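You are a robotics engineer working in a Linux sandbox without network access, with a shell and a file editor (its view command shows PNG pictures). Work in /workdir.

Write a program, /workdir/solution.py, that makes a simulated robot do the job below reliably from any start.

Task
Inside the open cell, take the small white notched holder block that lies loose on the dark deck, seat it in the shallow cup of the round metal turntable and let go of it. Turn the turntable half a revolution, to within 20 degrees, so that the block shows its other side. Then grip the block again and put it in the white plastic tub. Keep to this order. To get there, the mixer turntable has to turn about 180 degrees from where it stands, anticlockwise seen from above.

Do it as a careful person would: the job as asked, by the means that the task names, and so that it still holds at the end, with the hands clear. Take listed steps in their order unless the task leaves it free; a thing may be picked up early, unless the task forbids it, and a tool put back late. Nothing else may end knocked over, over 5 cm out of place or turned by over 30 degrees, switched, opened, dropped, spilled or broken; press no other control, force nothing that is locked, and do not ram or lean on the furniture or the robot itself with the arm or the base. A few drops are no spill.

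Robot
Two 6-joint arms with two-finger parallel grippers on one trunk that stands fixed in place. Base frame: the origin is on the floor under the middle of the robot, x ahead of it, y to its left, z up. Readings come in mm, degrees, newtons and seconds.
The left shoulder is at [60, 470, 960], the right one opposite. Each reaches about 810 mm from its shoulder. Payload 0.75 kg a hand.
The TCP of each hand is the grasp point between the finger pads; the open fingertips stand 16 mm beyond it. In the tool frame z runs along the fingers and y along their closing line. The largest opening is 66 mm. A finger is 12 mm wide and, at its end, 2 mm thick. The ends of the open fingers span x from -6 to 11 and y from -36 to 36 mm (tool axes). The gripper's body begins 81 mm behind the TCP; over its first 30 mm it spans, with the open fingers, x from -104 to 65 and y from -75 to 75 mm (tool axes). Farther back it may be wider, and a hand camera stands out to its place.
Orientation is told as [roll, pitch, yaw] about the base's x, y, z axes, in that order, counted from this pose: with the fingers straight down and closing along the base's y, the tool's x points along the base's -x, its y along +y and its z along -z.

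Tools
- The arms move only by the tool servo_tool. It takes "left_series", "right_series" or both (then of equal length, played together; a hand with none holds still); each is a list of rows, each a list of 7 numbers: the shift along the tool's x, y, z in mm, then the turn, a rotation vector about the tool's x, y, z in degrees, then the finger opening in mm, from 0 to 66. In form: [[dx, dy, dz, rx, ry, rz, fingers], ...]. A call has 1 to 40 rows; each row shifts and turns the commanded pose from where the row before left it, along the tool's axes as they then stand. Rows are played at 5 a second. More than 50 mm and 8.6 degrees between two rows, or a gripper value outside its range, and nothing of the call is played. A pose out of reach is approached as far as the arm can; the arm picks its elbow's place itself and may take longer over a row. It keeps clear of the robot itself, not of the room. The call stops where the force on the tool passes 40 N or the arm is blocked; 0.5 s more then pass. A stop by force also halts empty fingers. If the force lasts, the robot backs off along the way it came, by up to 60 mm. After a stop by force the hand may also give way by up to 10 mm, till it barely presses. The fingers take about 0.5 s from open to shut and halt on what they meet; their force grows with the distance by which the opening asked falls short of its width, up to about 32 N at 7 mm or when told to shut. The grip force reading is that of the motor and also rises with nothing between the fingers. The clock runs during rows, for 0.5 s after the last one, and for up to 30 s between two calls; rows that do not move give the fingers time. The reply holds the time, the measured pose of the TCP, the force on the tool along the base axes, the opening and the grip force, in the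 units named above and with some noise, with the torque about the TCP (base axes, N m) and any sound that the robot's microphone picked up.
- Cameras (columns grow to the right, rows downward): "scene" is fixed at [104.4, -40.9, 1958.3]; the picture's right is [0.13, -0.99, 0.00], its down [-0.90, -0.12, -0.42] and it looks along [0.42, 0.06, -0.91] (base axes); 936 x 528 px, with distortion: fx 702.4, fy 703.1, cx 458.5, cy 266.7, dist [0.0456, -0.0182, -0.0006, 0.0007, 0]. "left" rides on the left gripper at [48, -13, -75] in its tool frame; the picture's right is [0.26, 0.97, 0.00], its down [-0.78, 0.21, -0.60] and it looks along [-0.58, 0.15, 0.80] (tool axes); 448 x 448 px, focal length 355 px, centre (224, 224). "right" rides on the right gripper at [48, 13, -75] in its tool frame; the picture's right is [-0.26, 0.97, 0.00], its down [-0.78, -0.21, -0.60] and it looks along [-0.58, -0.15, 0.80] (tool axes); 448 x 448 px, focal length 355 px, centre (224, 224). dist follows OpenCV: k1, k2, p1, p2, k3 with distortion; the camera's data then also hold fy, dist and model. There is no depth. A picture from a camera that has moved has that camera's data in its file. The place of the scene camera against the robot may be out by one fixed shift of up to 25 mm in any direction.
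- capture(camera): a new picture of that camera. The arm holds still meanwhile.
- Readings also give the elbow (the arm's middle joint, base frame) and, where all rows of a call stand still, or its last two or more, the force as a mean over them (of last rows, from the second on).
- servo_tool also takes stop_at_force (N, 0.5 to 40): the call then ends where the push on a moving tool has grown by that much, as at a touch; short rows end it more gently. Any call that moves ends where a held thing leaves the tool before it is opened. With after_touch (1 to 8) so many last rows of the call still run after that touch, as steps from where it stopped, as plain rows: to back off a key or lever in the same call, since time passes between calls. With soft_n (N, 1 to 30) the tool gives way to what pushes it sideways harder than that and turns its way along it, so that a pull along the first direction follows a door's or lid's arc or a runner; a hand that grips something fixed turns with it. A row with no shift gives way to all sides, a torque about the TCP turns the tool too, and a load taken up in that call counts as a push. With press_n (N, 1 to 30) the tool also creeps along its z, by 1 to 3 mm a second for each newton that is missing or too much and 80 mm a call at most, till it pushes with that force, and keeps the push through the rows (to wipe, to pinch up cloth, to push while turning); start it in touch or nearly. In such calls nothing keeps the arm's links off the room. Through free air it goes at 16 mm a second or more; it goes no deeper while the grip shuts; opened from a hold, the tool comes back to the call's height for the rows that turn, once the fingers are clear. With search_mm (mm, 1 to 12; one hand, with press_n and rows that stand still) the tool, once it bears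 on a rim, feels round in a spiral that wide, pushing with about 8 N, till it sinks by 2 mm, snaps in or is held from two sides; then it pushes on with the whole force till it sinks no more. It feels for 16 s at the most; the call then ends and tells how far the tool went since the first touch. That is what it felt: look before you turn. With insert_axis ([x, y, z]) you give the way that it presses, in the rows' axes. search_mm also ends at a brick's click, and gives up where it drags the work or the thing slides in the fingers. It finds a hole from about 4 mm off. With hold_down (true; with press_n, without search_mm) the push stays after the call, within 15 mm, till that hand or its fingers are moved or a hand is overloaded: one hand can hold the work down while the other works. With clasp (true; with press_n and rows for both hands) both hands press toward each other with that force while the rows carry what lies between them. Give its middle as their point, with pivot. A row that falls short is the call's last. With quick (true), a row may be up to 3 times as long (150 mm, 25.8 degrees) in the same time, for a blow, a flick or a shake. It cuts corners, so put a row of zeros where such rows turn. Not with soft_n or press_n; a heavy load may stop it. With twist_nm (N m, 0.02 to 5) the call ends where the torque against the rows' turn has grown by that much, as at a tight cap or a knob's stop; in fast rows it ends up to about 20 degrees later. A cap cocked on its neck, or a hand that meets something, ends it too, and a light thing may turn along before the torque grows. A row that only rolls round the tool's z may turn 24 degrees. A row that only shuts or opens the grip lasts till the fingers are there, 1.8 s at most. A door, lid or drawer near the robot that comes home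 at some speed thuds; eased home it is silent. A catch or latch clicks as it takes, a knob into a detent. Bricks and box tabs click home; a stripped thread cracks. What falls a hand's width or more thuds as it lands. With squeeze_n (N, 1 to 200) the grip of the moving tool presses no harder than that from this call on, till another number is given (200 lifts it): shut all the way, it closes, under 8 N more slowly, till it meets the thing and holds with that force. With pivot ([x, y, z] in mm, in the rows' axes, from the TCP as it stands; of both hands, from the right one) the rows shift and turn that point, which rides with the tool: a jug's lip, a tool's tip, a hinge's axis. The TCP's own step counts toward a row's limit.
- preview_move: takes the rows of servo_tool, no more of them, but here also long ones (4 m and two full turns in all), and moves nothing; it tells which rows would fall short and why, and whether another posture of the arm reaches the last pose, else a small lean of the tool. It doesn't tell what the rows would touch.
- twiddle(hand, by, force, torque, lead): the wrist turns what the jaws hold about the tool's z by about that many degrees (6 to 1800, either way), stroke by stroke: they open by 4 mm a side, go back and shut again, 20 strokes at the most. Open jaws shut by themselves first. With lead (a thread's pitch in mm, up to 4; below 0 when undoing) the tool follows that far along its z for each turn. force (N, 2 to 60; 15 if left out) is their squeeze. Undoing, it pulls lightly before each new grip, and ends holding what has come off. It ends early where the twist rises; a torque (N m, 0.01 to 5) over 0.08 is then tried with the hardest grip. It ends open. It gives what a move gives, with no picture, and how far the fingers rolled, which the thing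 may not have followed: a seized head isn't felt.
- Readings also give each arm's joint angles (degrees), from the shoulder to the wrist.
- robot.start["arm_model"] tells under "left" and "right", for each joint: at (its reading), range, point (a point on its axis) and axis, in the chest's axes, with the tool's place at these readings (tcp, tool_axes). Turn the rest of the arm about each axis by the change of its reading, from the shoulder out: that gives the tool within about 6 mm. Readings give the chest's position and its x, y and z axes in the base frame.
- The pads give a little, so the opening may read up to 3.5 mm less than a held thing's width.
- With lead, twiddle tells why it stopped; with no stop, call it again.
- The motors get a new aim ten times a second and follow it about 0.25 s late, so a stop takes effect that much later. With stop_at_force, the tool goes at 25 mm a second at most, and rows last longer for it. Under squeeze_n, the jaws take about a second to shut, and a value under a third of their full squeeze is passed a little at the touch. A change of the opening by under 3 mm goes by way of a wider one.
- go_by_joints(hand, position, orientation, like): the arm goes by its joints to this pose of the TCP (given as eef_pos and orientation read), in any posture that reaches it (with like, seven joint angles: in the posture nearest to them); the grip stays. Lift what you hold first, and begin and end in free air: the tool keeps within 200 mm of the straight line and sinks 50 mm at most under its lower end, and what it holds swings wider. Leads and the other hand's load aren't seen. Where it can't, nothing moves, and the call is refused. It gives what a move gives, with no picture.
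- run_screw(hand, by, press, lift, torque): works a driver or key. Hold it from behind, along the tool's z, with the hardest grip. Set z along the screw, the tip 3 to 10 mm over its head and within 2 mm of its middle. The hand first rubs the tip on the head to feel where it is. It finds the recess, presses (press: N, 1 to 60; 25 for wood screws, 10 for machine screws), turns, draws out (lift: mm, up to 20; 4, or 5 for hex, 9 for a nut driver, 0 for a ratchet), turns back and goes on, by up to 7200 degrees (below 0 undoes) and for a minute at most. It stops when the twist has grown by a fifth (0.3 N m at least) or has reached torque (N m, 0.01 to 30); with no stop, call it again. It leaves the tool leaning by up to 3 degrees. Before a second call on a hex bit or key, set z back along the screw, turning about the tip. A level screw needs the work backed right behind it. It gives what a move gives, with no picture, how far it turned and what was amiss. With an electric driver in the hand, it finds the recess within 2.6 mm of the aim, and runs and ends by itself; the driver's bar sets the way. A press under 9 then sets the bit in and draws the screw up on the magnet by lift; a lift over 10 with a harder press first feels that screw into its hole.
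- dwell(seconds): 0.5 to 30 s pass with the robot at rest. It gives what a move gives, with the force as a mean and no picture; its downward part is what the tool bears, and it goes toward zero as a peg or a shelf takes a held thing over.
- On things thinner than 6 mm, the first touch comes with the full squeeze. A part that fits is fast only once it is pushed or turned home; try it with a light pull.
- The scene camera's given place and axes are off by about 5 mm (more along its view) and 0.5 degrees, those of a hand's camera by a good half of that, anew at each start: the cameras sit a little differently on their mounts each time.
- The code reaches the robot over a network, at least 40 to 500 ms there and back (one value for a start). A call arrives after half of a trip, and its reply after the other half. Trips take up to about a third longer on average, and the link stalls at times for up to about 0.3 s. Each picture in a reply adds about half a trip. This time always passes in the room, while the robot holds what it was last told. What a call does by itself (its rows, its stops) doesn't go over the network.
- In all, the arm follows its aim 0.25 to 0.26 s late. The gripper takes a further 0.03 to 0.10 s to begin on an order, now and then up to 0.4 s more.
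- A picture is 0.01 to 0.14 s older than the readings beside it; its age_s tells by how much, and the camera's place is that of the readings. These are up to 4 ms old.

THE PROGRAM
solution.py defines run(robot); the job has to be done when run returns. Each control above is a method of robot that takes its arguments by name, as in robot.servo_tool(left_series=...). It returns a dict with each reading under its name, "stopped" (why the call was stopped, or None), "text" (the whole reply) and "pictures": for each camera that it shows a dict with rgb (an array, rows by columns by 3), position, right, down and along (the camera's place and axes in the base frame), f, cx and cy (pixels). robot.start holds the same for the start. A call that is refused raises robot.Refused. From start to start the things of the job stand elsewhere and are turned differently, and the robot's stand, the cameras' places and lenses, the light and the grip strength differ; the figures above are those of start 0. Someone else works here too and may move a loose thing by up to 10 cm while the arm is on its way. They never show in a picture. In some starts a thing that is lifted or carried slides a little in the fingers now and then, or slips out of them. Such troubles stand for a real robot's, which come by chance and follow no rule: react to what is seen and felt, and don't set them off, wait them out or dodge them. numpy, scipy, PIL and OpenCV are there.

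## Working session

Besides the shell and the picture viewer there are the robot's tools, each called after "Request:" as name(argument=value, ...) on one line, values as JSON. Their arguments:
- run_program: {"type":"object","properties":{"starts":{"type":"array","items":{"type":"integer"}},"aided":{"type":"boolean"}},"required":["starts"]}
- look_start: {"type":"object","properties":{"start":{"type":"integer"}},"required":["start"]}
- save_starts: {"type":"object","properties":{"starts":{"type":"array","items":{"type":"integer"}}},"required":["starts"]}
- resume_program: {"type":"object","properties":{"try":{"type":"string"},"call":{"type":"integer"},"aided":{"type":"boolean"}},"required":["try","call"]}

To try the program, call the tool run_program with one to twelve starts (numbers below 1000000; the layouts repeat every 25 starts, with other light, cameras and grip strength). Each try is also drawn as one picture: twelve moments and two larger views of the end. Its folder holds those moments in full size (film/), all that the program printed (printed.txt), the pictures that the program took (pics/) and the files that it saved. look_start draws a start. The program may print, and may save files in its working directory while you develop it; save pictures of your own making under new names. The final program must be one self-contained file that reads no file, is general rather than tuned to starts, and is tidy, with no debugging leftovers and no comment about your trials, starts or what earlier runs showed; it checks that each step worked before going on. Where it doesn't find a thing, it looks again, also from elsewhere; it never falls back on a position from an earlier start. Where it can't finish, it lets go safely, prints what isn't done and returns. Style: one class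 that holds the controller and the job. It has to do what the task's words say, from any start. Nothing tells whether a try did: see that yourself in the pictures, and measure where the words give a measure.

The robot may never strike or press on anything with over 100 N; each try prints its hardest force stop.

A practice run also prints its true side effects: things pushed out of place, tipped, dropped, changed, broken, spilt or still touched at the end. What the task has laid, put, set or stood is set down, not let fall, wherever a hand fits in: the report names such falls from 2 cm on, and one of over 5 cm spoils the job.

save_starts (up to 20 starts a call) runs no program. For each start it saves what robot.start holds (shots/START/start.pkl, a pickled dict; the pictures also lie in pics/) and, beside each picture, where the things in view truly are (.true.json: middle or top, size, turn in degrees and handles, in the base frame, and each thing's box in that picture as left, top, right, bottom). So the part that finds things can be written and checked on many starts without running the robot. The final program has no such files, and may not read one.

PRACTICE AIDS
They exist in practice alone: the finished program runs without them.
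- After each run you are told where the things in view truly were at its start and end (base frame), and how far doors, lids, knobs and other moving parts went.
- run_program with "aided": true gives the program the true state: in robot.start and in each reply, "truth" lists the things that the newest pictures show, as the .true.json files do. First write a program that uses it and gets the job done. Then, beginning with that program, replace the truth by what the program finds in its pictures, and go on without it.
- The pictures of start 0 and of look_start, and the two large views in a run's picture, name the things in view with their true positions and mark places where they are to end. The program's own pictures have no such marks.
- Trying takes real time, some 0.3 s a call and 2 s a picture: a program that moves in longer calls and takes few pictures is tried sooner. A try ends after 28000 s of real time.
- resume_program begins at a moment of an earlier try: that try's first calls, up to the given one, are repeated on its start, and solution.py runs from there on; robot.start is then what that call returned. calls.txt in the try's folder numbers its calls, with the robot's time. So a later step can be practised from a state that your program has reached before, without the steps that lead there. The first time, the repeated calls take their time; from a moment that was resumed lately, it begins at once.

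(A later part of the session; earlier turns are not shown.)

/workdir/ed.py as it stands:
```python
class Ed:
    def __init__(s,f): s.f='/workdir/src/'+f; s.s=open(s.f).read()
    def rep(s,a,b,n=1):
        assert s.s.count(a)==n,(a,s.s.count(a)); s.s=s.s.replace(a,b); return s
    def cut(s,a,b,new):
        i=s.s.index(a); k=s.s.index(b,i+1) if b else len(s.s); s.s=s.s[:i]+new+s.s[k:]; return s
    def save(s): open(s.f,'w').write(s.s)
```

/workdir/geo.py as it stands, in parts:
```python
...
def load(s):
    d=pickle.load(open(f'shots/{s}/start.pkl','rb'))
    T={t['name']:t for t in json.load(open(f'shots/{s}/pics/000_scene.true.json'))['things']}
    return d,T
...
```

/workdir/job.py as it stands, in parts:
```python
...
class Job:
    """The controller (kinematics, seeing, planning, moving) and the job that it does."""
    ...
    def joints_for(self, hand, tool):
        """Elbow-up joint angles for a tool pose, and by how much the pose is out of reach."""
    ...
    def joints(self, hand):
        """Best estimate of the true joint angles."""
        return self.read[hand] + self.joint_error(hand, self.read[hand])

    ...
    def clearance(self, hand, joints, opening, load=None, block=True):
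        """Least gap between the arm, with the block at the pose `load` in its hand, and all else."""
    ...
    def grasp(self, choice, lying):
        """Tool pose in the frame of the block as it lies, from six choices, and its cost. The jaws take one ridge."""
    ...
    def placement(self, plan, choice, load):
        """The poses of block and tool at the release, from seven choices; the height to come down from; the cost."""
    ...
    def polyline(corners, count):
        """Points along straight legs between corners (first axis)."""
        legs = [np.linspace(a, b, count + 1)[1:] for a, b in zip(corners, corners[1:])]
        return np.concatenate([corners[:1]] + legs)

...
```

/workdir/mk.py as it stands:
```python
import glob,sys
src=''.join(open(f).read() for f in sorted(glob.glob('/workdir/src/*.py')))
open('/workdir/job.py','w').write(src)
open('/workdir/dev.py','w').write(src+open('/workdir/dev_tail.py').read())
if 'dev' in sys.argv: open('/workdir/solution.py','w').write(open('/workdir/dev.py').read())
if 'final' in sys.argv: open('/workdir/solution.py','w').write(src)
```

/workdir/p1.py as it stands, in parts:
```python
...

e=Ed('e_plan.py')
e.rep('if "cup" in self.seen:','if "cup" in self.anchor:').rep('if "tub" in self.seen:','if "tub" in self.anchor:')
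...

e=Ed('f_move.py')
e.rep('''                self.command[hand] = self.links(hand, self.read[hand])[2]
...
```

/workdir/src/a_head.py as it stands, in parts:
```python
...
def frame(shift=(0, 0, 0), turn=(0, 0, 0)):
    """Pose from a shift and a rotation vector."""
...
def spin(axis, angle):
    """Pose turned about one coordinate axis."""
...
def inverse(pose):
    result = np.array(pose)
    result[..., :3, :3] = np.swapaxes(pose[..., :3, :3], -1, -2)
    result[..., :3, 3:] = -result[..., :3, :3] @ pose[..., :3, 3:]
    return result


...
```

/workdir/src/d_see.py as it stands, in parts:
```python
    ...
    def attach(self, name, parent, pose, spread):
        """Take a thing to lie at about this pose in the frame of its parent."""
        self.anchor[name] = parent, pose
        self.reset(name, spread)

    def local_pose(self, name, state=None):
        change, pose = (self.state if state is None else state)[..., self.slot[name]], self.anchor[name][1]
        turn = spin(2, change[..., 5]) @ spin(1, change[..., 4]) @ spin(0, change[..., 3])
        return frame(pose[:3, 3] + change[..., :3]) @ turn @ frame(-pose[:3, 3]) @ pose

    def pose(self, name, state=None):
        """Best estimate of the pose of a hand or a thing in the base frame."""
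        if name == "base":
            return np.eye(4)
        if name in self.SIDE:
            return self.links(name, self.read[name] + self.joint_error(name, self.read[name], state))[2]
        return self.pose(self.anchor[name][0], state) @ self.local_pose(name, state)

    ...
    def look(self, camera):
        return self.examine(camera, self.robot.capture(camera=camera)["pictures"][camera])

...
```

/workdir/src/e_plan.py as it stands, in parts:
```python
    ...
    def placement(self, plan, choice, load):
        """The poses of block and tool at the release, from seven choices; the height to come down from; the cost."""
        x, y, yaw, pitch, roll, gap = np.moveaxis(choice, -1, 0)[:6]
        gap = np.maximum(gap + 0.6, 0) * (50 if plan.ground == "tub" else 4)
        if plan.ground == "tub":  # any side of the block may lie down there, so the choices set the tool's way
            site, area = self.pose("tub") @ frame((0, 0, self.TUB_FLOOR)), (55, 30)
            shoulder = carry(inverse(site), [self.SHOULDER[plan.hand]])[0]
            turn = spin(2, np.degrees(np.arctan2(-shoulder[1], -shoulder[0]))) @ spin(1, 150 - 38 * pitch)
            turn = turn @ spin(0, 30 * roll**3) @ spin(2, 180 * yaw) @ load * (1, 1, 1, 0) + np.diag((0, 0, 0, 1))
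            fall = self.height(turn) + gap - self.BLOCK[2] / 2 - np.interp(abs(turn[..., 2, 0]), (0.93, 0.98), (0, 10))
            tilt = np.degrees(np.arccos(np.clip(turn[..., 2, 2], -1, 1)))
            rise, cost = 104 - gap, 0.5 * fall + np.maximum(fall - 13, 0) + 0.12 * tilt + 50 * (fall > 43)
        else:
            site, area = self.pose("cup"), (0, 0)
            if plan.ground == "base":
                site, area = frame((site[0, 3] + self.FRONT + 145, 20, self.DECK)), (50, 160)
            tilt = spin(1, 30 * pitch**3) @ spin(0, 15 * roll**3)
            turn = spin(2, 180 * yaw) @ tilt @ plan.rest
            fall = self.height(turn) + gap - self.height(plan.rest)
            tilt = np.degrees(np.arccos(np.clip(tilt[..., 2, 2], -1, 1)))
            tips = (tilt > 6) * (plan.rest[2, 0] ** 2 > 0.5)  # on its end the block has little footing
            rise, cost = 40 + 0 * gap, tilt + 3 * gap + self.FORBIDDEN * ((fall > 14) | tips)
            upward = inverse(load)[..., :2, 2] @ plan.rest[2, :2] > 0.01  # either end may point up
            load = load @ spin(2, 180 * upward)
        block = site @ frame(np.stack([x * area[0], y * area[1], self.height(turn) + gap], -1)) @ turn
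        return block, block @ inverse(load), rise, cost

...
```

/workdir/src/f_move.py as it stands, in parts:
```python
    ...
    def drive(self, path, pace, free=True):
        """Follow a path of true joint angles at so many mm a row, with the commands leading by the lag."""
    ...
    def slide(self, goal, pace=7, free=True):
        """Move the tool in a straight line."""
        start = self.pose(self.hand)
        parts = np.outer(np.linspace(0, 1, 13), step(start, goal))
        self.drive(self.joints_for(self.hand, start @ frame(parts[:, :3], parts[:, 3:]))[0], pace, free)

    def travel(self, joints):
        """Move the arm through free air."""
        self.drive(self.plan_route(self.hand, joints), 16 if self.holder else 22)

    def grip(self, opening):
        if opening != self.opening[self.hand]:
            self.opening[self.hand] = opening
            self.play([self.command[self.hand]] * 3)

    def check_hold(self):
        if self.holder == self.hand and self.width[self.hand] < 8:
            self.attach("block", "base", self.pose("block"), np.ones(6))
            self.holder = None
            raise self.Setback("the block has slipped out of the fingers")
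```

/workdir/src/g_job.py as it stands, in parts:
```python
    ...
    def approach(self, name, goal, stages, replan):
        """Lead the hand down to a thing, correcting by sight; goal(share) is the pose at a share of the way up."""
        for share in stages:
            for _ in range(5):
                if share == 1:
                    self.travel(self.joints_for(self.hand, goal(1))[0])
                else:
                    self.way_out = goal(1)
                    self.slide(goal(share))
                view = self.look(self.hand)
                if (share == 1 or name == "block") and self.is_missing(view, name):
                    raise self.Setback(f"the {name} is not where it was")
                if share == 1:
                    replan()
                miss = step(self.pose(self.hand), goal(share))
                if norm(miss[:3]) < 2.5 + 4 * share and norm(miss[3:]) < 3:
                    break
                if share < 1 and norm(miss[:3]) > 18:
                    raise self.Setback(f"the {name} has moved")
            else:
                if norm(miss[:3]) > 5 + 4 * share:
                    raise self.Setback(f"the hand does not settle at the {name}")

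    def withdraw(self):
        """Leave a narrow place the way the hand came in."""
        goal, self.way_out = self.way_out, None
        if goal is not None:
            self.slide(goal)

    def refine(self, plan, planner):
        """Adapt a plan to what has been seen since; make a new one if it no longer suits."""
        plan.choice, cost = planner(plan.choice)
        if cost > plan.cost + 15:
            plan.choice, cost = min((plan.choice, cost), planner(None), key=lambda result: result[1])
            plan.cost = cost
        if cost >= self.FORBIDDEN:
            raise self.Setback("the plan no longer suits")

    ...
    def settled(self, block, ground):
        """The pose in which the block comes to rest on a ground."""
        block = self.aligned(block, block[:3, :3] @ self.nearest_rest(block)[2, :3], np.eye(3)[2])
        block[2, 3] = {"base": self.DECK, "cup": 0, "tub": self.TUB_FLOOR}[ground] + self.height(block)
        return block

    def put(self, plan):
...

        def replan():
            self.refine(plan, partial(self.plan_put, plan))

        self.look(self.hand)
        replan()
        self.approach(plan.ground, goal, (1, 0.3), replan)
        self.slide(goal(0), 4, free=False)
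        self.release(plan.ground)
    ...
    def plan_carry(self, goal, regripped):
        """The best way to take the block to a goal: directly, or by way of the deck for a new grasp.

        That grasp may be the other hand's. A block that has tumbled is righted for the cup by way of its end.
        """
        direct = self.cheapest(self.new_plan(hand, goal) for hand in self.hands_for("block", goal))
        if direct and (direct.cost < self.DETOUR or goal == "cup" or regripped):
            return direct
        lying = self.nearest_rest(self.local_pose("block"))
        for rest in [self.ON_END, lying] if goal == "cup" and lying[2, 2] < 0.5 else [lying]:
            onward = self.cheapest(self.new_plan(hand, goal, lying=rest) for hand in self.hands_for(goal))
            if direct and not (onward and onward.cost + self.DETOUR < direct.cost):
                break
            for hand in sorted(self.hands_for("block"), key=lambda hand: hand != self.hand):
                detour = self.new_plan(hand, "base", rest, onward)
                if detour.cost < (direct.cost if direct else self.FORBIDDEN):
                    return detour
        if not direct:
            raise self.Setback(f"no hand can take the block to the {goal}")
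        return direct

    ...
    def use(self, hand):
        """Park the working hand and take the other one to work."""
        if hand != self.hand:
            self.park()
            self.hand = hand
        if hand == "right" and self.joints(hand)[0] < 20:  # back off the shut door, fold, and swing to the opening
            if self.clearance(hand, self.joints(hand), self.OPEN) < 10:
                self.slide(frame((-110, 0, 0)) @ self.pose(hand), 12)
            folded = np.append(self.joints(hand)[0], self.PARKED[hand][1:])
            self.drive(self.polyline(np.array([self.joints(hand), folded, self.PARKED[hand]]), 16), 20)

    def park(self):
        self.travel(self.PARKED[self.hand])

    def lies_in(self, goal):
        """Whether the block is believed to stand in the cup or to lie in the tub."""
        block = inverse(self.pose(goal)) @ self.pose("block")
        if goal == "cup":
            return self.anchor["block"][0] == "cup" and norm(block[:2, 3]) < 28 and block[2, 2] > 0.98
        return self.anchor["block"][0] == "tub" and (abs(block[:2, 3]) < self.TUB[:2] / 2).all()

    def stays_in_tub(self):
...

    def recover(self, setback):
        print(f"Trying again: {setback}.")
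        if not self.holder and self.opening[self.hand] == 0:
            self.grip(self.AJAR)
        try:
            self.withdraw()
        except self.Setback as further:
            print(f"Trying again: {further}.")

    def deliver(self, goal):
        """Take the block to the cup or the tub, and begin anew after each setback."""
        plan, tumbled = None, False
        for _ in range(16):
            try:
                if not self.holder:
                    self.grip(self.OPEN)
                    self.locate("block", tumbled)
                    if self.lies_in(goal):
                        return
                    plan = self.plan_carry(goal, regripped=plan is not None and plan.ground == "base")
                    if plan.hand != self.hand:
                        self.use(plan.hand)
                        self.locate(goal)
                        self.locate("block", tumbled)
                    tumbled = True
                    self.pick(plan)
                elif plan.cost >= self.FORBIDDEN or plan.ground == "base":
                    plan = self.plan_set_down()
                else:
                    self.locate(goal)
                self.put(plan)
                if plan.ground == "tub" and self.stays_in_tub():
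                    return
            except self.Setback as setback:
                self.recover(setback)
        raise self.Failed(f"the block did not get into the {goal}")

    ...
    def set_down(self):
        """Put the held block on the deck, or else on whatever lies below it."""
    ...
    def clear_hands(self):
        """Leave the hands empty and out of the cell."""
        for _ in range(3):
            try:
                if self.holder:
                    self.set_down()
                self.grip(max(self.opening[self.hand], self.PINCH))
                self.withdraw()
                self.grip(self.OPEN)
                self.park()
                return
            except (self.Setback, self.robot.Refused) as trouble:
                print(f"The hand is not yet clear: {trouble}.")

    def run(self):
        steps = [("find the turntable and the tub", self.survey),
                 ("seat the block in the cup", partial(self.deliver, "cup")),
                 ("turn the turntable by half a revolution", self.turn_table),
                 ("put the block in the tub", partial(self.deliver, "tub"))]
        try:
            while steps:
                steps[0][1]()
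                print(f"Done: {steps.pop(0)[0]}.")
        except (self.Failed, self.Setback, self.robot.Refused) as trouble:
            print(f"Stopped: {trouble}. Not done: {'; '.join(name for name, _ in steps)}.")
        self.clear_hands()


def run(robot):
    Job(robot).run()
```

```bash
cd /workdir && python3 - <<'E'
from ed import Ed
e=Ed('f_move.py')
e.rep('''        """Move the arm through free air."""
''','''        """Move the arm through free air."""
        if self.hand == "right" and self.joints(self.hand)[0] < 20:
            self.round_the_door()
''')
e.rep('''    def travel(self''','''    def round_the_door(self):
        """Back the hand off the shut door, fold the arm, and swing it to the cell's opening."""
        hand = self.hand
        if self.clearance(hand, self.joints(hand), self.OPEN) < 10:
            self.slide(frame((-110, 0, 0)) @ self.pose(hand), 12)
        folded = np.append(self.joints(hand)[0], self.PARKED[hand][1:])
        self.drive(self.polyline(np.array([self.joints(hand), folded, self.PARKED[hand]]), 16), 20)

    def travel(self''')
e.rep('''self.attach("block", "base", self.pose("block"), np.ones(6))''','''self.attach("block", "base", self.settled(self.pose("block"), "base"), np.ones(6))''')
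e.save()
e=Ed('g_job.py')
e.cut('''        if hand == "right" and self.joints(hand)[0] < 20:''','''    def lies_in(''','''
    def park(self):
        for _ in range(3):
            try:
                self.travel(self.PARKED[self.hand])
                return
            except self.Setback as setback:
                self.recover(setback)

''')
e.rep('''        for share in stages:
''','''        replan()
        for share in stages:
''')
e.rep('''        def replan():
            self.refine(plan, partial(self.plan_put, plan))

        self.look(self.hand)
        replan()
        self.approach(plan.ground, goal, (1, 0.3), replan)
''','''        self.look(self.hand)
        self.approach(plan.ground, goal, (1, 0.3), lambda: self.refine(plan, partial(self.plan_put, plan)))
''')
e.rep('''        if cost > plan.cost + 15:
''','''        if cost > min(plan.cost + 15, self.FORBIDDEN):
''')
e.cut('''    def recover(self''','''    def deliver(''','''    def back_out(self):
        """Open fingers that hold no block, and leave any narrow place."""
        if not self.holder and self.opening[self.hand] == 0:
            self.grip(self.AJAR)
        try:
            self.withdraw()
        except self.Setback as setback:
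            print(f"While backing out: {setback}.")

    def recover(self, setback):
        print(f"Trying again: {setback}.")
        self.back_out()

''')
e.cut('''        for _ in range(3):
            try:
                if self.holder:
                    self.set_down()''','''    def run(self''','''        try:
            self.back_out()
            if self.holder:
                self.set_down()
            self.grip(self.OPEN)
            self.park()
        except (self.Setback, self.robot.Refused) as trouble:
            print(f"The hand could not be cleared: {trouble}.")

''')
e.save()
E
python3 mk.py dev && cat > tp.py <<'E'
from off import *
import sys
def world(s):
    d,T=load(s); j=Job(SimpleNamespace(start=d)); c=T['mixer cup']['top']; t=T['plastic tub']; b=T['large syringe holder']; z=[0]*6
    j.attach('cup','base',frame((c[0]+1.4,c[1],j.CUP_HEIGHT),j.CUP_TILT),z); j.attach('tub','base',frame([*t['centre'][:2],900],(0,0,t['yaw'])),z)
    j.attach('block','base',frame([*b['centre'][:2],915.6],(0,0,b['yaw'])),z); j.seen={'cup','tub','block'}; return j
def chain(j,goal):
    out=[]; plan=None
    for _ in range(5):
        try: plan=j.plan_carry(goal,plan is not None and plan.ground=='base')
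        except j.Setback as e: return out+['FAIL']
        j.hand=plan.hand; ch=plan.choice; G=j.grasp(ch[:6],j.local_pose('block'))[0]; B,T=j.placement(plan,ch[6:],inverse(G))[:2]
        L=inverse(j.pose(plan.ground))@B; S=j.settled(L,plan.ground); q=j.joints_for(plan.hand,T)[0]
        out.append(f'{plan.hand[0]}>{plan.ground} {plan.cost:.0f} lean {60*ch[2]:.0f} q4 {q[2]:.0f} fall {L[2,3]-S[2,3]:.0f} tilt {np.degrees(np.arccos(L[2,2])):.0f}')
        j.attach('block',plan.ground,S,[0]*6)
        if plan.ground==goal: return out
    return out+['LOOP']
if __name__=='__main__':
  for s in map(int,sys.argv[2:]):
    j=world(s); t0=time.process_time()
    if sys.argv[1]=='n': print(s,' | '.join(chain(j,'cup')+chain(j,'tub')),'%.0fs'%(time.process_time()-t0),flush=True)
    else:
      for k in (1,2,3):
        j=world(s); p=j.local_pose('block'); j.attach('block','base',j.settled(spin(2,0)@frame(p[:3,3])@spin(2,np.random.uniform(0,360))@j.RESTS[k],'base'),[0]*6)
        print(s,k,' | '.join(chain(j,sys.argv[1])),'%.0fs'%(time.process_time()-t0),flush=True)
E
(timeout 560 python3 tp.py cup 0 5 13 > /tmp/t1.log 2>&1 &); timeout 560 python3 tp.py n 13 15 16 18 19 20 21 22 24; cat /tmp/t1.log
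```

```text
13 l>cup 2 lean -5 q4 61 fall 0 tilt 0 | l>base 2 lean -6 q4 78 fall 0 tilt 0 | l>base 2 lean -5 q4 65 fall 0 tilt 0 | r>tub 66 lean 35 q4 56 fall 36 tilt 97 60s
15 l>cup 2 lean 0 q4 63 fall 0 tilt 0 | l>base 16 lean 5 q4 65 fall 5 tilt 9 | r>tub 10 lean -22 q4 78 fall 6 tilt 10 46s
16 l>cup 2 lean -0 q4 70 fall 0 tilt 0 | l>tub 13 lean 8 q4 50 fall 9 tilt 27 25s
18 l>cup 3 lean 22 q4 60 fall 0 tilt 0 | l>base 15 lean 34 q4 52 fall 3 tilt 6 | r>tub 13 lean -6 q4 62 fall 3 tilt 9 46s
19 l>cup 2 lean -5 q4 61 fall 0 tilt 0 | l>tub 24 lean -33 q4 57 fall 8 tilt 76 23s
20 l>cup 2 lean -5 q4 61 fall 0 tilt 0 | l>base 22 lean -20 q4 60 fall 7 tilt 14 | r>tub 8 lean -25 q4 70 fall 6 tilt 11 37s
21 l>cup 2 lean -0 q4 63 fall 0 tilt 0 | l>tub 17 lean -45 q4 69 fall 4 tilt 79 23s
22 l>cup 2 lean -0 q4 70 fall 0 tilt 0 | l>tub 22 lean -36 q4 49 fall 9 tilt 79 23s
24 l>cup 2 lean -11 q4 68 fall 0 tilt 0 | l>tub 17 lean -30 q4 59 fall 4 tilt 78 23s
0 1 l>cup 10 lean 34 q4 59 fall 0 tilt 0 5s
0 2 l>cup 31 lean 51 q4 59 fall 12 tilt 22 10s
0 3 l>base 4 lean 26 q4 64 fall 0 tilt 100 | l>cup 5 lean 33 q4 59 fall 0 tilt 0 31s
5 1 l>cup 4 lean 33 q4 59 fall 0 tilt 0 5s
5 2 l>cup 31 lean 46 q4 59 fall 12 tilt 23 9s
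5 3 l>base 4 lean -14 q4 70 fall 0 tilt 100 | l>cup 4 lean 33 q4 59 fall 0 tilt 0 30s
13 1 l>cup 4 lean 33 q4 59 fall 0 tilt 0 5s
13 2 l>cup 34 lean -37 q4 67 fall 11 tilt 22 8s
13 3 l>base 4 lean 19 q4 71 fall 0 tilt 100 | l>cup 5 lean 36 q4 59 fall 0 tilt 0 23s
```

```bash
cd /workdir && python3 - <<'E'
from ed import Ed
e=Ed('e_plan.py')
e.rep('''            tips = (tilt > 6) * (plan.rest[2, 0] ** 2 > 0.5)  # on its end the block has little footing
            rise, cost = 40 + 0 * gap, tilt + 3 * gap + self.FORBIDDEN * ((fall > 14) | tips)
''','''            tips = (tilt > 6) & (abs(plan.rest[2, 0]) > 0.5)  # on its end the block has little footing
            on_finger = abs(load[..., 1, :3] @ plan.rest[2, :3]) > 0.7
            rise, cost = 40 + 0 * gap, tilt + 3 * gap + self.FORBIDDEN * ((fall > 14) | tips | on_finger)
''')
e.save()
E
python3 mk.py dev && (timeout 560 python3 tp.py cup 0 13 > /tmp/t1.log 2>&1 &); timeout 560 python3 tp.py tub 4 12; cat /tmp/t1.log
```

```text
4 1 l>tub 16 lean -20 q4 55 fall 5 tilt 80 26s
4 2 l>tub 18 lean 29 q4 59 fall 4 tilt 88 48s
4 3 l>tub 20 lean -31 q4 55 fall 1 tilt 102 71s
12 1 r>tub 32 lean 60 q4 41 fall 10 tilt 90 22s
12 2 l>base 2 lean -15 q4 65 fall 0 tilt 90 | r>tub 25 lean 38 q4 44 fall 10 tilt 80 69s
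12 3 r>tub 30 lean 47 q4 43 fall 10 tilt 83 94s
0 1 l>cup 30 lean 2 q4 55 fall 11 tilt 22 3s
0 2 l>base 4 lean 18 q4 61 fall 0 tilt 100 | l>cup 4 lean 33 q4 59 fall 0 tilt 0 17s
0 3 l>base 5 lean -6 q4 76 fall 0 tilt 100 | l>cup 5 lean 33 q4 59 fall 0 tilt 0 33s
13 1 l>cup 13 lean 29 q4 59 fall 2 tilt 3 3s
13 2 l>base 4 lean -17 q4 61 fall 0 tilt 100 | l>cup 4 lean 33 q4 59 fall 0 tilt 0 15s
13 3 l>base 4 lean 11 q4 75 fall 0 tilt 100 | l>cup 4 lean 33 q4 59 fall 0 tilt 0 30s
```

```bash
cd /workdir && python3 - <<'E'
from ed import Ed
Ed('g_job.py').rep('direct.cost < self.DETOUR or goal == "cup" or regripped','direct.cost < self.DETOUR or regripped').save()
E
python3 mk.py dev
```

```text
(no output)
```

Request:
run_program(starts=[11,13,15,16,18,19,20,21,22,24])

```text
start 11: the program ran to its end; ended at 419 s after 121 calls; force stops 0; side effects: none; picture: runs/010_start11/film.png
truly, at the start (base frame, mm): large syringe holder middle [458.0, 409.0, 916.0], turned 29.0 degrees; mixer cup top [592.0, 184.0, 936.0], turned -90.0 degrees; mixer turntable middle [593.0, 184.0, 934.0], turned to -0.0 degrees (shut 0.0, open 360.0); plastic tub middle [551.0, -111.0, 944.0], turned -117.0 degrees; folded wipe middle [512.0, -659.0, 1087.0], its own corners [[474.0, -609.0, 1085.0], [472.0, -611.0, 1086.0], [472.0, -613.0, 1086.0], [475.0, -611.0, 1087.0]], 27% lying open; loading door lock middle [379.0, -353.0, 1294.0], turned to 90.0 degrees (shut 0.0, open 90.0); loading door middle [364.0, -836.0, 1422.0], turned to 0.0 degrees (shut 0.0, open 100.0); loading door handle middle [347.0, -352.0, 1370.0], turned to 0.0 degrees (shut 0.0, open 90.0)
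truly, at the end (base frame, mm): large syringe holder middle [541.0, -128.0, 933.0], turned -164.0 degrees; mixer cup top [592.0, 184.0, 936.0], turned 92.0 degrees; mixer turntable middle [593.0, 184.0, 934.0], turned to 182.5 degrees (shut 0.0, open 360.0); plastic tub middle [551.0, -111.0, 944.0], turned -117.0 degrees; loading door lock middle [379.0, -353.0, 1294.0], turned to 90.0 degrees (shut 0.0, open 90.0); loading door handle middle [347.0, -352.0, 1370.0], turned to 0.0 degrees (shut 0.0, open 90.0)
truly, parts that move: mixer turntable turns from 0 (shut) to 360 (open) degrees: -0 at the start, -0.1 to 182.5 on the way, 182.5 at the end; loading door lock turns from 0 (shut) to 90 (open) degrees: 90 at the start, 90 to 90 on the way, 90 at the end; loading door turns from 0 (shut) to 100 (open) degrees: 0 at the start, 0 to 0 on the way, 0 at the end; loading door handle turns from 0 (shut) to 90 (open) degrees: 0 at the start, 0 to 0 on the way, 0 at the end
Done: find the turntable and the tub.
Trying again: the block is not where it was.
Trying again: the block is not where it was.
Done: seat the block in the cup.
The turntable has turned by 86 degrees.
The turntable has turned by 182 degrees.
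Done: turn the turntable by half a revolution.
Done: put the block in the tub.
t=419 calls=122 cpu=136

start 13: the program ran to its end; ended at 491 s after 171 calls; force stops 0; side effects: none; picture: runs/010_start13/film.png
truly, at the start (base frame, mm): large syringe holder middle [419.0, 203.0, 916.0], turned 59.0 degrees; mixer cup top [592.0, 184.0, 936.0], turned -90.0 degrees; mixer turntable middle [593.0, 184.0, 934.0], turned to -0.0 degrees (shut 0.0, open 360.0); plastic tub middle [703.0, -120.0, 944.0], turned -68.0 degrees; folded wipe middle [512.0, -659.0, 1087.0], its own corners [[474.0, -609.0, 1085.0], [472.0, -611.0, 1086.0], [472.0, -613.0, 1086.0], [475.0, -611.0, 1087.0]], 27% lying open; loading door lock middle [379.0, -353.0, 1294.0], turned to 90.0 degrees (shut 0.0, open 90.0); loading door middle [364.0, -836.0, 1422.0], turned to 0.0 degrees (shut 0.0, open 100.0); loading door handle middle [347.0, -352.0, 1370.0], turned to 0.0 degrees (shut 0.0, open 90.0)
truly, at the end (base frame, mm): large syringe holder middle [597.0, -46.0, 916.0], turned 105.0 degrees; mixer cup top [592.0, 184.0, 936.0], turned 91.0 degrees; mixer turntable middle [593.0, 184.0, 934.0], turned to 181.2 degrees (shut 0.0, open 360.0); plastic tub middle [705.0, -119.0, 944.0], turned -70.0 degrees; loading door lock middle [379.0, -353.0, 1294.0], turned to 90.0 degrees (shut 0.0, open 90.0)
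truly, parts that move: mixer turntable turns from 0 (shut) to 360 (open) degrees: -0 at the start, -0 to 181.2 on the way, 181.2 at the end; loading door lock turns from 0 (shut) to 90 (open) degrees: 90 at the start, 90 to 90 on the way, 90 at the end; loading door turns from 0 (shut) to 100 (open) degrees: 0 at the start, 0 to 0 on the way, 0 at the end; loading door handle turns from 0 (shut) to 90 (open) degrees: 0 at the start, 0 to 0 on the way, 0 at the end
Done: find the turntable and the tub.
Trying again: the block is not where it was.
Done: seat the block in the cup.
The turntable has turned by 86 degrees.
The turntable has turned by 180 degrees.
Done: turn the turntable by half a revolution.
Trying again: the block has slipped out of the fingers.
Trying again: the block is not where it was.
Trying again: the tub has moved.
Trying again: the block has slipped out of the fingers.
Done: put the block in the tub.
Trying again: no free way for the arm.
Trying again: no free way for the arm.
Trying again: no free way for the arm.
t=491 calls=172 cpu=193

start 15: the program ran to its end; ended at 390 s after 103 calls; force stops 0; side effects: none; picture: runs/010_start15/film.png
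truly, at the start (base frame, mm): large syringe holder middle [360.0, 213.0, 916.0], turned 121.0 degrees; mixer cup top [542.0, 184.0, 936.0], turned -90.0 degrees; mixer turntable middle [543.0, 184.0, 934.0], turned to -0.0 degrees (shut 0.0, open 360.0); plastic tub middle [437.0, -86.0, 944.0], turned 165.0 degrees; folded wipe middle [462.0, -659.0, 1087.0], its own corners [[424.0, -609.0, 1085.0], [422.0, -611.0, 1086.0], [422.0, -613.0, 1086.0], [425.0, -611.0, 1087.0]], 27% lying open; bottle holder middle [495.0, -662.0, 1270.0], turned -90.0 degrees; loading door lock middle [329.0, -353.0, 1294.0], turned to 90.0 degrees (shut 0.0, open 90.0); loading door middle [314.0, -836.0, 1422.0], turned to 0.0 degrees (shut 0.0, open 100.0); loading door handle middle [297.0, -352.0, 1370.0], turned to 0.0 degrees (shut 0.0, open 90.0)
truly, at the end (base frame, mm): large syringe holder middle [430.0, -106.0, 933.0], turned -54.0 degrees; mixer cup top [542.0, 184.0, 936.0], turned 93.0 degrees; mixer turntable middle [543.0, 184.0, 934.0], turned to 183.3 degrees (shut 0.0, open 360.0); plastic tub middle [437.0, -86.0, 944.0], turned 165.0 degrees; folded wipe middle [462.0, -659.0, 1087.0], its own corners [[424.0, -609.0, 1085.0], [422.0, -611.0, 1086.0], [422.0, -613.0, 1086.0], [425.0, -611.0, 1087.0]], 27% lying open; bottle holder middle [495.0, -662.0, 1270.0], turned -90.0 degrees; loading door lock middle [329.0, -353.0, 1294.0], turned to 90.0 degrees (shut 0.0, open 90.0); loading door middle [314.0, -836.0, 1422.0], turned to 0.0 degrees (shut 0.0, open 100.0); loading door handle middle [297.0, -352.0, 1370.0], turned to 0.0 degrees (shut 0.0, open 90.0)
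truly, parts that move: mixer turntable turns from 0 (shut) to 360 (open) degrees: -0 at the start, -0 to 183.4 on the way, 183.3 at the end; loading door lock turns from 0 (shut) to 90 (open) degrees: 90 at the start, 90 to 90 on the way, 90 at the end; loading door turns from 0 (shut) to 100 (open) degrees: 0 at the start, 0 to 0 on the way, 0 at the end; loading door handle turns from 0 (shut) to 90 (open) degrees: 0 at the start, 0 to 0 on the way, 0 at the end
Done: find the turntable and the tub.
Done: seat the block in the cup.
The turntable has turned by 91 degrees.
The turntable has turned by 183 degrees.
Done: turn the turntable by half a revolution.
Trying again: the block is not where it was.
Trying again: the block has slipped out of the fingers.
Trying again: the block is not where it was.
Done: put the block in the tub.
t=390 calls=104 cpu=183

start 16: the program ran to its end; ended at 226 s after 77 calls; force stops 0; side effects: none; picture: runs/010_start16/film.png
truly, at the start (base frame, mm): large syringe holder middle [425.0, 217.0, 916.0], turned 108.0 degrees; mixer cup top [542.0, 234.0, 936.0], turned -90.0 degrees; mixer turntable middle [543.0, 234.0, 934.0], turned to -0.0 degrees (shut 0.0, open 360.0); plastic tub middle [417.0, -33.0, 944.0], turned -13.0 degrees; folded wipe middle [462.0, -609.0, 1087.0], its own corners [[424.0, -559.0, 1085.0], [422.0, -561.0, 1086.0], [422.0, -563.0, 1086.0], [425.0, -561.0, 1087.0]], 27% lying open; bottle holder middle [495.0, -612.0, 1270.0], turned -90.0 degrees; loading door middle [314.0, -786.0, 1422.0], turned to 0.0 degrees (shut 0.0, open 100.0); loading door lock middle [329.0, -303.0, 1294.0], turned to 90.0 degrees (shut 0.0, open 90.0); loading door handle middle [297.0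, -302.0, 1370.0], turned to 0.0 degrees (shut 0.0, open 90.0)
truly, at the end (base frame, mm): large syringe holder middle [426.0, -43.0, 920.0], turned -102.0 degrees; mixer cup top [542.0, 234.0, 936.0], turned 90.0 degrees; mixer turntable middle [543.0, 234.0, 934.0], turned to 180.7 degrees (shut 0.0, open 360.0); plastic tub middle [417.0, -33.0, 944.0], turned -13.0 degrees; folded wipe middle [462.0, -609.0, 1087.0], its own corners [[424.0, -559.0, 1085.0], [422.0, -561.0, 1086.0], [422.0, -563.0, 1086.0], [425.0, -561.0, 1087.0]], 27% lying open; bottle holder middle [495.0, -612.0, 1270.0], turned -90.0 degrees; loading door middle [314.0, -786.0, 1422.0], turned to 0.0 degrees (shut 0.0, open 100.0); loading door lock middle [329.0, -303.0, 1294.0], turned to 90.0 degrees (shut 0.0, open 90.0); loading door handle middle [297.0, -302.0, 1370.0], turned to 0.0 degrees (shut 0.0, open 90.0)
truly, parts that move: mixer turntable turns from 0 (shut) to 360 (open) degrees: -0 at the start, -0 to 180.7 on the way, 180.7 at the end; loading door turns from 0 (shut) to 100 (open) degrees: 0 at the start, 0 to 0 on the way, 0 at the end; loading door lock turns from 0 (shut) to 90 (open) degrees: 90 at the start, 90 to 90 on the way, 90 at the end; loading door handle turns from 0 (shut) to 90 (open) degrees: 0 at the start, 0 to 0 on the way, 0 at the end
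Done: find the turntable and the tub.
Done: seat the block in the cup.
The turntable has turned by 92 degrees.
The turntable has turned by 181 degrees.
Done: turn the turntable by half a revolution.
Done: put the block in the tub.
t=226 calls=78 cpu=58

start 18: the program ran to its end; ended at 379 s after 110 calls; force stops 0; side effects: none; picture: runs/010_start18/film.png
truly, at the start (base frame, mm): large syringe holder middle [530.0, 239.0, 916.0], turned -126.0 degrees; mixer cup top [642.0, 134.0, 936.0], turned -90.0 degrees; mixer turntable middle [643.0, 134.0, 934.0], turned to -0.0 degrees (shut 0.0, open 360.0); plastic tub middle [549.0, -188.0, 944.0], turned 6.0 degrees; loading door lock middle [429.0, -403.0, 1294.0], turned to 90.0 degrees (shut 0.0, open 90.0); loading door handle middle [397.0, -402.0, 1370.0], turned to 0.0 degrees (shut 0.0, open 90.0); folded wipe middle [562.0, -709.0, 1087.0], its own corners [[524.0, -659.0, 1085.0], [522.0, -661.0, 1086.0], [522.0, -663.0, 1086.0], [525.0, -661.0, 1087.0]], 27% lying open; bottle holder middle [595.0, -712.0, 1270.0], turned -90.0 degrees; loading door middle [414.0, -886.0, 1422.0], turned to 0.0 degrees (shut 0.0, open 100.0)
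truly, at the end (base frame, mm): large syringe holder middle [574.0, -187.0, 920.0], turned -76.0 degrees; mixer cup top [642.0, 134.0, 936.0], turned 88.0 degrees; mixer turntable middle [643.0, 134.0, 934.0], turned to 178.0 degrees (shut 0.0, open 360.0); plastic tub middle [550.0, -188.0, 944.0], turned 6.0 degrees; left hatch lock middle [148.0, 683.0, 1150.0], turned to 0.0 degrees (shut 0.0, open 90.0); loading door lock middle [429.0, -403.0, 1294.0], turned to 90.0 degrees (shut 0.0, open 90.0); loading door handle middle [397.0, -402.0, 1370.0], turned to 0.0 degrees (shut 0.0, open 90.0)
truly, parts that move: mixer turntable turns from 0 (shut) to 360 (open) degrees: -0 at the start, -1.8 to 178 on the way, 178 at the end; loading door lock turns from 0 (shut) to 90 (open) degrees: 90 at the start, 90 to 90 on the way, 90 at the end; loading door handle turns from 0 (shut) to 90 (open) degrees: 0 at the start, 0 to 0 on the way, 0 at the end; loading door turns from 0 (shut) to 100 (open) degrees: 0 at the start, 0 to 0 on the way, 0 at the end; left hatch lock turns from 0 (shut) to 90 (open) degrees: 0 at the start, 0 to 0 on the way, 0 at the end
Done: find the turntable and the tub.
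Done: seat the block in the cup.
The turntable has turned by 89 degrees.
The turntable has turned by 178 degrees.
Done: turn the turntable by half a revolution.
Done: put the block in the tub.
t=379 calls=111 cpu=87

start 19: the program ran to its end; ended at 252 s after 82 calls; force stops 0; side effects: none; picture: runs/010_start19/film.png
truly, at the start (base frame, mm): large syringe holder middle [436.0, 283.0, 916.0], turned -72.0 degrees; mixer cup top [592.0, 184.0, 936.0], turned -90.0 degrees; mixer turntable middle [593.0, 184.0, 934.0], turned to -0.0 degrees (shut 0.0, open 360.0); plastic tub middle [559.0, 15.0, 944.0], turned 98.0 degrees; folded wipe middle [512.0, -659.0, 1087.0], its own corners [[474.0, -609.0, 1085.0], [472.0, -611.0, 1086.0], [472.0, -613.0, 1086.0], [475.0, -611.0, 1087.0]], 27% lying open; loading door lock middle [379.0, -353.0, 1294.0], turned to 90.0 degrees (shut 0.0, open 90.0); loading door middle [364.0, -836.0, 1422.0], turned to 0.0 degrees (shut 0.0, open 100.0); loading door handle middle [347.0, -352.0, 1370.0], turned to 0.0 degrees (shut 0.0, open 90.0)
truly, at the end (base frame, mm): large syringe holder middle [550.0, 30.0, 933.0], turned -42.0 degrees; mixer cup top [592.0, 184.0, 936.0], turned 89.0 degrees; mixer turntable middle [593.0, 184.0, 934.0], turned to 178.9 degrees (shut 0.0, open 360.0); plastic tub middle [559.0, 15.0, 944.0], turned 98.0 degrees; folded wipe middle [512.0, -659.0, 1087.0], its own corners [[474.0, -609.0, 1085.0], [472.0, -611.0, 1086.0], [472.0, -613.0, 1086.0], [475.0, -611.0, 1087.0]], 27% lying open; loading door lock middle [379.0, -353.0, 1294.0], turned to 90.0 degrees (shut 0.0, open 90.0); loading door middle [364.0, -836.0, 1422.0], turned to 0.0 degrees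 (shut 0.0, open 100.0); loading door handle middle [347.0, -352.0, 1370.0], turned to 0.0 degrees (shut 0.0, open 90.0)
truly, parts that move: mixer turntable turns from 0 (shut) to 360 (open) degrees: -0 at the start, -0 to 179 on the way, 178.9 at the end; loading door lock turns from 0 (shut) to 90 (open) degrees: 90 at the start, 90 to 90 on the way, 90 at the end; loading door turns from 0 (shut) to 100 (open) degrees: 0 at the start, 0 to 0 on the way, 0 at the end; loading door handle turns from 0 (shut) to 90 (open) degrees: 0 at the start, 0 to 0 on the way, 0 at the end
Done: find the turntable and the tub.
Done: seat the block in the cup.
The turntable has turned by 91 degrees.
The turntable has turned by 178 degrees.
Done: turn the turntable by half a revolution.
Done: put the block in the tub.
t=252 calls=83 cpu=68

start 20: the program ran to its end; ended at 364 s after 118 calls; force stops 0; side effects: none; picture: runs/010_start20/film.png
truly, at the start (base frame, mm): large syringe holder middle [452.0, 182.0, 916.0], turned -4.0 degrees; mixer cup top [592.0, 184.0, 936.0], turned -90.0 degrees; mixer turntable middle [593.0, 184.0, 934.0], turned to -0.0 degrees (shut 0.0, open 360.0); plastic tub middle [478.0, -98.0, 944.0], turned -64.0 degrees; folded wipe middle [512.0, -659.0, 1087.0], its own corners [[474.0, -609.0, 1085.0], [472.0, -611.0, 1086.0], [472.0, -613.0, 1086.0], [475.0, -611.0, 1087.0]], 27% lying open; loading door lock middle [379.0, -353.0, 1294.0], turned to 90.0 degrees (shut 0.0, open 90.0); loading door middle [364.0, -836.0, 1422.0], turned to 0.0 degrees (shut 0.0, open 100.0)
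truly, at the end (base frame, mm): large syringe holder middle [475.0, -75.0, 920.0], turned -151.0 degrees; mixer cup top [592.0, 184.0, 936.0], turned 91.0 degrees; mixer turntable middle [593.0, 184.0, 934.0], turned to 181.4 degrees (shut 0.0, open 360.0); plastic tub middle [478.0, -98.0, 944.0], turned -64.0 degrees; loading door lock middle [379.0, -353.0, 1294.0], turned to 90.0 degrees (shut 0.0, open 90.0)
truly, parts that move: mixer turntable turns from 0 (shut) to 360 (open) degrees: -0 at the start, -0 to 181.4 on the way, 181.4 at the end; loading door lock turns from 0 (shut) to 90 (open) degrees: 90 at the start, 90 to 90 on the way, 90 at the end; loading door turns from 0 (shut) to 100 (open) degrees: 0 at the start, 0 to 0 on the way, 0 at the end
Done: find the turntable and the tub.
Done: seat the block in the cup.
The turntable has turned by 91 degrees.
The turntable has turned by 182 degrees.
Done: turn the turntable by half a revolution.
Done: put the block in the tub.
t=364 calls=119 cpu=87

start 21: the program ran to its end; ended at 287 s after 110 calls; force stops 0; side effects: none; picture: runs/010_start21/film.png
truly, at the start (base frame, mm): large syringe holder middle [435.0, 209.0, 916.0], turned 175.0 degrees; mixer cup top [542.0, 184.0, 936.0], turned -90.0 degrees; mixer turntable middle [543.0, 184.0, 934.0], turned to -0.0 degrees (shut 0.0, open 360.0); plastic tub middle [504.0, 41.0, 944.0], turned -180.0 degrees; folded wipe middle [462.0, -659.0, 1087.0], its own corners [[424.0, -609.0, 1085.0], [422.0, -611.0, 1086.0], [422.0, -613.0, 1086.0], [425.0, -611.0, 1087.0]], 27% lying open; loading door lock middle [329.0, -353.0, 1294.0], turned to 90.0 degrees (shut 0.0, open 90.0); loading door middle [314.0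, -836.0, 1422.0], turned to 0.0 degrees (shut 0.0, open 100.0); loading door handle middle [297.0, -352.0, 1370.0], turned to 0.0 degrees (shut 0.0, open 90.0)
truly, at the end (base frame, mm): large syringe holder middle [512.0, 33.0, 920.0], turned 81.0 degrees; mixer cup top [542.0, 184.0, 936.0], turned 85.0 degrees; mixer turntable middle [543.0, 184.0, 934.0], turned to 175.0 degrees (shut 0.0, open 360.0); plastic tub middle [504.0, 41.0, 944.0], turned -180.0 degrees; folded wipe middle [462.0, -659.0, 1087.0], its own corners [[424.0, -609.0, 1085.0], [422.0, -611.0, 1086.0], [422.0, -613.0, 1086.0], [425.0, -611.0, 1087.0]], 27% lying open; loading door lock middle [329.0, -353.0, 1294.0], turned to 90.0 degrees (shut 0.0, open 90.0); loading door middle [314.0, -836.0, 1422.0], turned to 0.0 degrees (shut 0.0, open 100.0); loading door handle middle [297.0, -352.0, 1370.0], turned to 0.0 degrees (shut 0.0, open 90.0)
truly, parts that move: mixer turntable turns from 0 (shut) to 360 (open) degrees: -0 at the start, -8.4 to 175 on the way, 175 at the end; loading door lock turns from 0 (shut) to 90 (open) degrees: 90 at the start, 90 to 90 on the way, 90 at the end; loading door turns from 0 (shut) to 100 (open) degrees: 0 at the start, 0 to 0 on the way, 0 at the end; loading door handle turns from 0 (shut) to 90 (open) degrees: 0 at the start, 0 to 0 on the way, 0 at the end
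Done: find the turntable and the tub.
Trying again: the hand does not settle at the cup.
Done: seat the block in the cup.
The turntable has turned by 85 degrees.
Trying again: the cup is not where it was.
The turntable has turned by 86 degrees.
The turntable has turned by 182 degrees.
Done: turn the turntable by half a revolution.
Done: put the block in the tub.
t=287 calls=111 cpu=69

start 22: the program ran to its end; ended at 304 s after 93 calls; force stops 0; side effects: none; picture: runs/010_start22/film.png
truly, at the start (base frame, mm): large syringe holder middle [431.0, 296.0, 916.0], turned 171.0 degrees; mixer cup top [542.0, 234.0, 936.0], turned -90.0 degrees; mixer turntable middle [543.0, 234.0, 934.0], turned to -0.0 degrees (shut 0.0, open 360.0); plastic tub middle [480.0, -80.0, 944.0], turned -1.0 degrees; folded wipe middle [462.0, -609.0, 1087.0], its own corners [[424.0, -559.0, 1085.0], [422.0, -561.0, 1086.0], [422.0, -563.0, 1086.0], [425.0, -561.0, 1087.0]], 27% lying open; loading door middle [314.0, -786.0, 1422.0], turned to 0.0 degrees (shut 0.0, open 100.0); loading door lock middle [329.0, -303.0, 1294.0], turned to 90.0 degrees (shut 0.0, open 90.0); loading door handle middle [297.0, -302.0, 1370.0], turned to 0.0 degrees (shut 0.0, open 90.0)
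truly, at the end (base frame, mm): large syringe holder middle [466.0, -77.0, 933.0], turned 109.0 degrees; mixer turntable middle [543.0, 234.0, 934.0], turned to 181.8 degrees (shut 0.0, open 360.0); plastic tub middle [480.0, -80.0, 944.0], turned -1.0 degrees; folded wipe middle [462.0, -609.0, 1087.0], its own corners [[424.0, -559.0, 1085.0], [422.0, -561.0, 1086.0], [422.0, -563.0, 1086.0], [425.0, -561.0, 1087.0]], 27% lying open; loading door middle [314.0, -786.0, 1422.0], turned to 0.0 degrees (shut 0.0, open 100.0); loading door lock middle [329.0, -303.0, 1294.0], turned to 90.0 degrees (shut 0.0, open 90.0); loading door handle middle [297.0, -302.0, 1370.0], turned to 0.0 degrees (shut 0.0, open 90.0)
truly, parts that move: mixer turntable turns from 0 (shut) to 360 (open) degrees: -0 at the start, -0.8 to 181.9 on the way, 181.8 at the end; loading door turns from 0 (shut) to 100 (open) degrees: 0 at the start, 0 to 0 on the way, 0 at the end; loading door lock turns from 0 (shut) to 90 (open) degrees: 90 at the start, 90 to 90 on the way, 90 at the end; loading door handle turns from 0 (shut) to 90 (open) degrees: 0 at the start, 0 to 0 on the way, 0 at the end; plunger pusher slides from 0 (shut) to 99 (open) mm: -0 at the start, -0 to -0 on the way, -0 at the end
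Done: find the turntable and the tub.
Trying again: the block is not where it was.
Done: seat the block in the cup.
Trying again: the cup is not where it was.
The turntable has turned by 0 degrees.
The turntable has turned by 88 degrees.
The turntable has turned by 183 degrees.
Done: turn the turntable by half a revolution.
Done: put the block in the tub.
t=304 calls=94 cpu=91

start 24: the program ran to its end; ended at 254 s after 82 calls; force stops 0; side effects: none; picture: runs/010_start24/film.png
truly, at the start (base frame, mm): large syringe holder middle [501.0, 248.0, 916.0], turned 43.0 degrees; mixer cup top [592.0, 184.0, 936.0], turned -90.0 degrees; mixer turntable middle [593.0, 184.0, 934.0], turned to -0.0 degrees (shut 0.0, open 360.0); plastic tub middle [483.0, -48.0, 944.0], turned -138.0 degrees; folded wipe middle [512.0, -659.0, 1087.0], its own corners [[474.0, -609.0, 1085.0], [472.0, -611.0, 1086.0], [472.0, -613.0, 1086.0], [475.0, -611.0, 1087.0]], 27% lying open; loading door lock middle [379.0, -353.0, 1294.0], turned to 90.0 degrees (shut 0.0, open 90.0); loading door middle [364.0, -836.0, 1422.0], turned to 0.0 degrees (shut 0.0, open 100.0); loading door handle middle [347.0, -352.0, 1370.0], turned to 0.0 degrees (shut 0.0, open 90.0)
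truly, at the end (base frame, mm): large syringe holder middle [471.0, -55.0, 933.0], turned 133.0 degrees; mixer cup top [592.0, 184.0, 936.0], turned 92.0 degrees; mixer turntable middle [593.0, 184.0, 934.0], turned to 182.3 degrees (shut 0.0, open 360.0); plastic tub middle [483.0, -48.0, 944.0], turned -138.0 degrees; folded wipe middle [512.0, -659.0, 1087.0], its own corners [[474.0, -609.0, 1085.0], [472.0, -611.0, 1086.0], [472.0, -613.0, 1086.0], [475.0, -611.0, 1087.0]], 27% lying open; loading door lock middle [379.0, -353.0, 1294.0], turned to 90.0 degrees (shut 0.0, open 90.0); loading door middle [364.0, -836.0, 1422.0], turned to 0.0 degrees (shut 0.0, open 100.0); loading door handle middle [347.0, -352.0, 1370.0], turned to 0.0 degrees (shut 0.0, open 90.0)
truly, parts that move: mixer turntable turns from 0 (shut) to 360 (open) degrees: -0 at the start, -0 to 182.3 on the way, 182.3 at the end; loading door lock turns from 0 (shut) to 90 (open) degrees: 90 at the start, 90 to 90 on the way, 90 at the end; loading door turns from 0 (shut) to 100 (open) degrees: 0 at the start, 0 to 0 on the way, 0 at the end; loading door handle turns from 0 (shut) to 90 (open) degrees: 0 at the start, 0 to 0 on the way, 0 at the end
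Done: find the turntable and the tub.
Done: seat the block in the cup.
The turntable has turned by 89 degrees.
The turntable has turned by 182 degrees.
Done: turn the turntable by half a revolution.
Done: put the block in the tub.
t=254 calls=83 cpu=69
```

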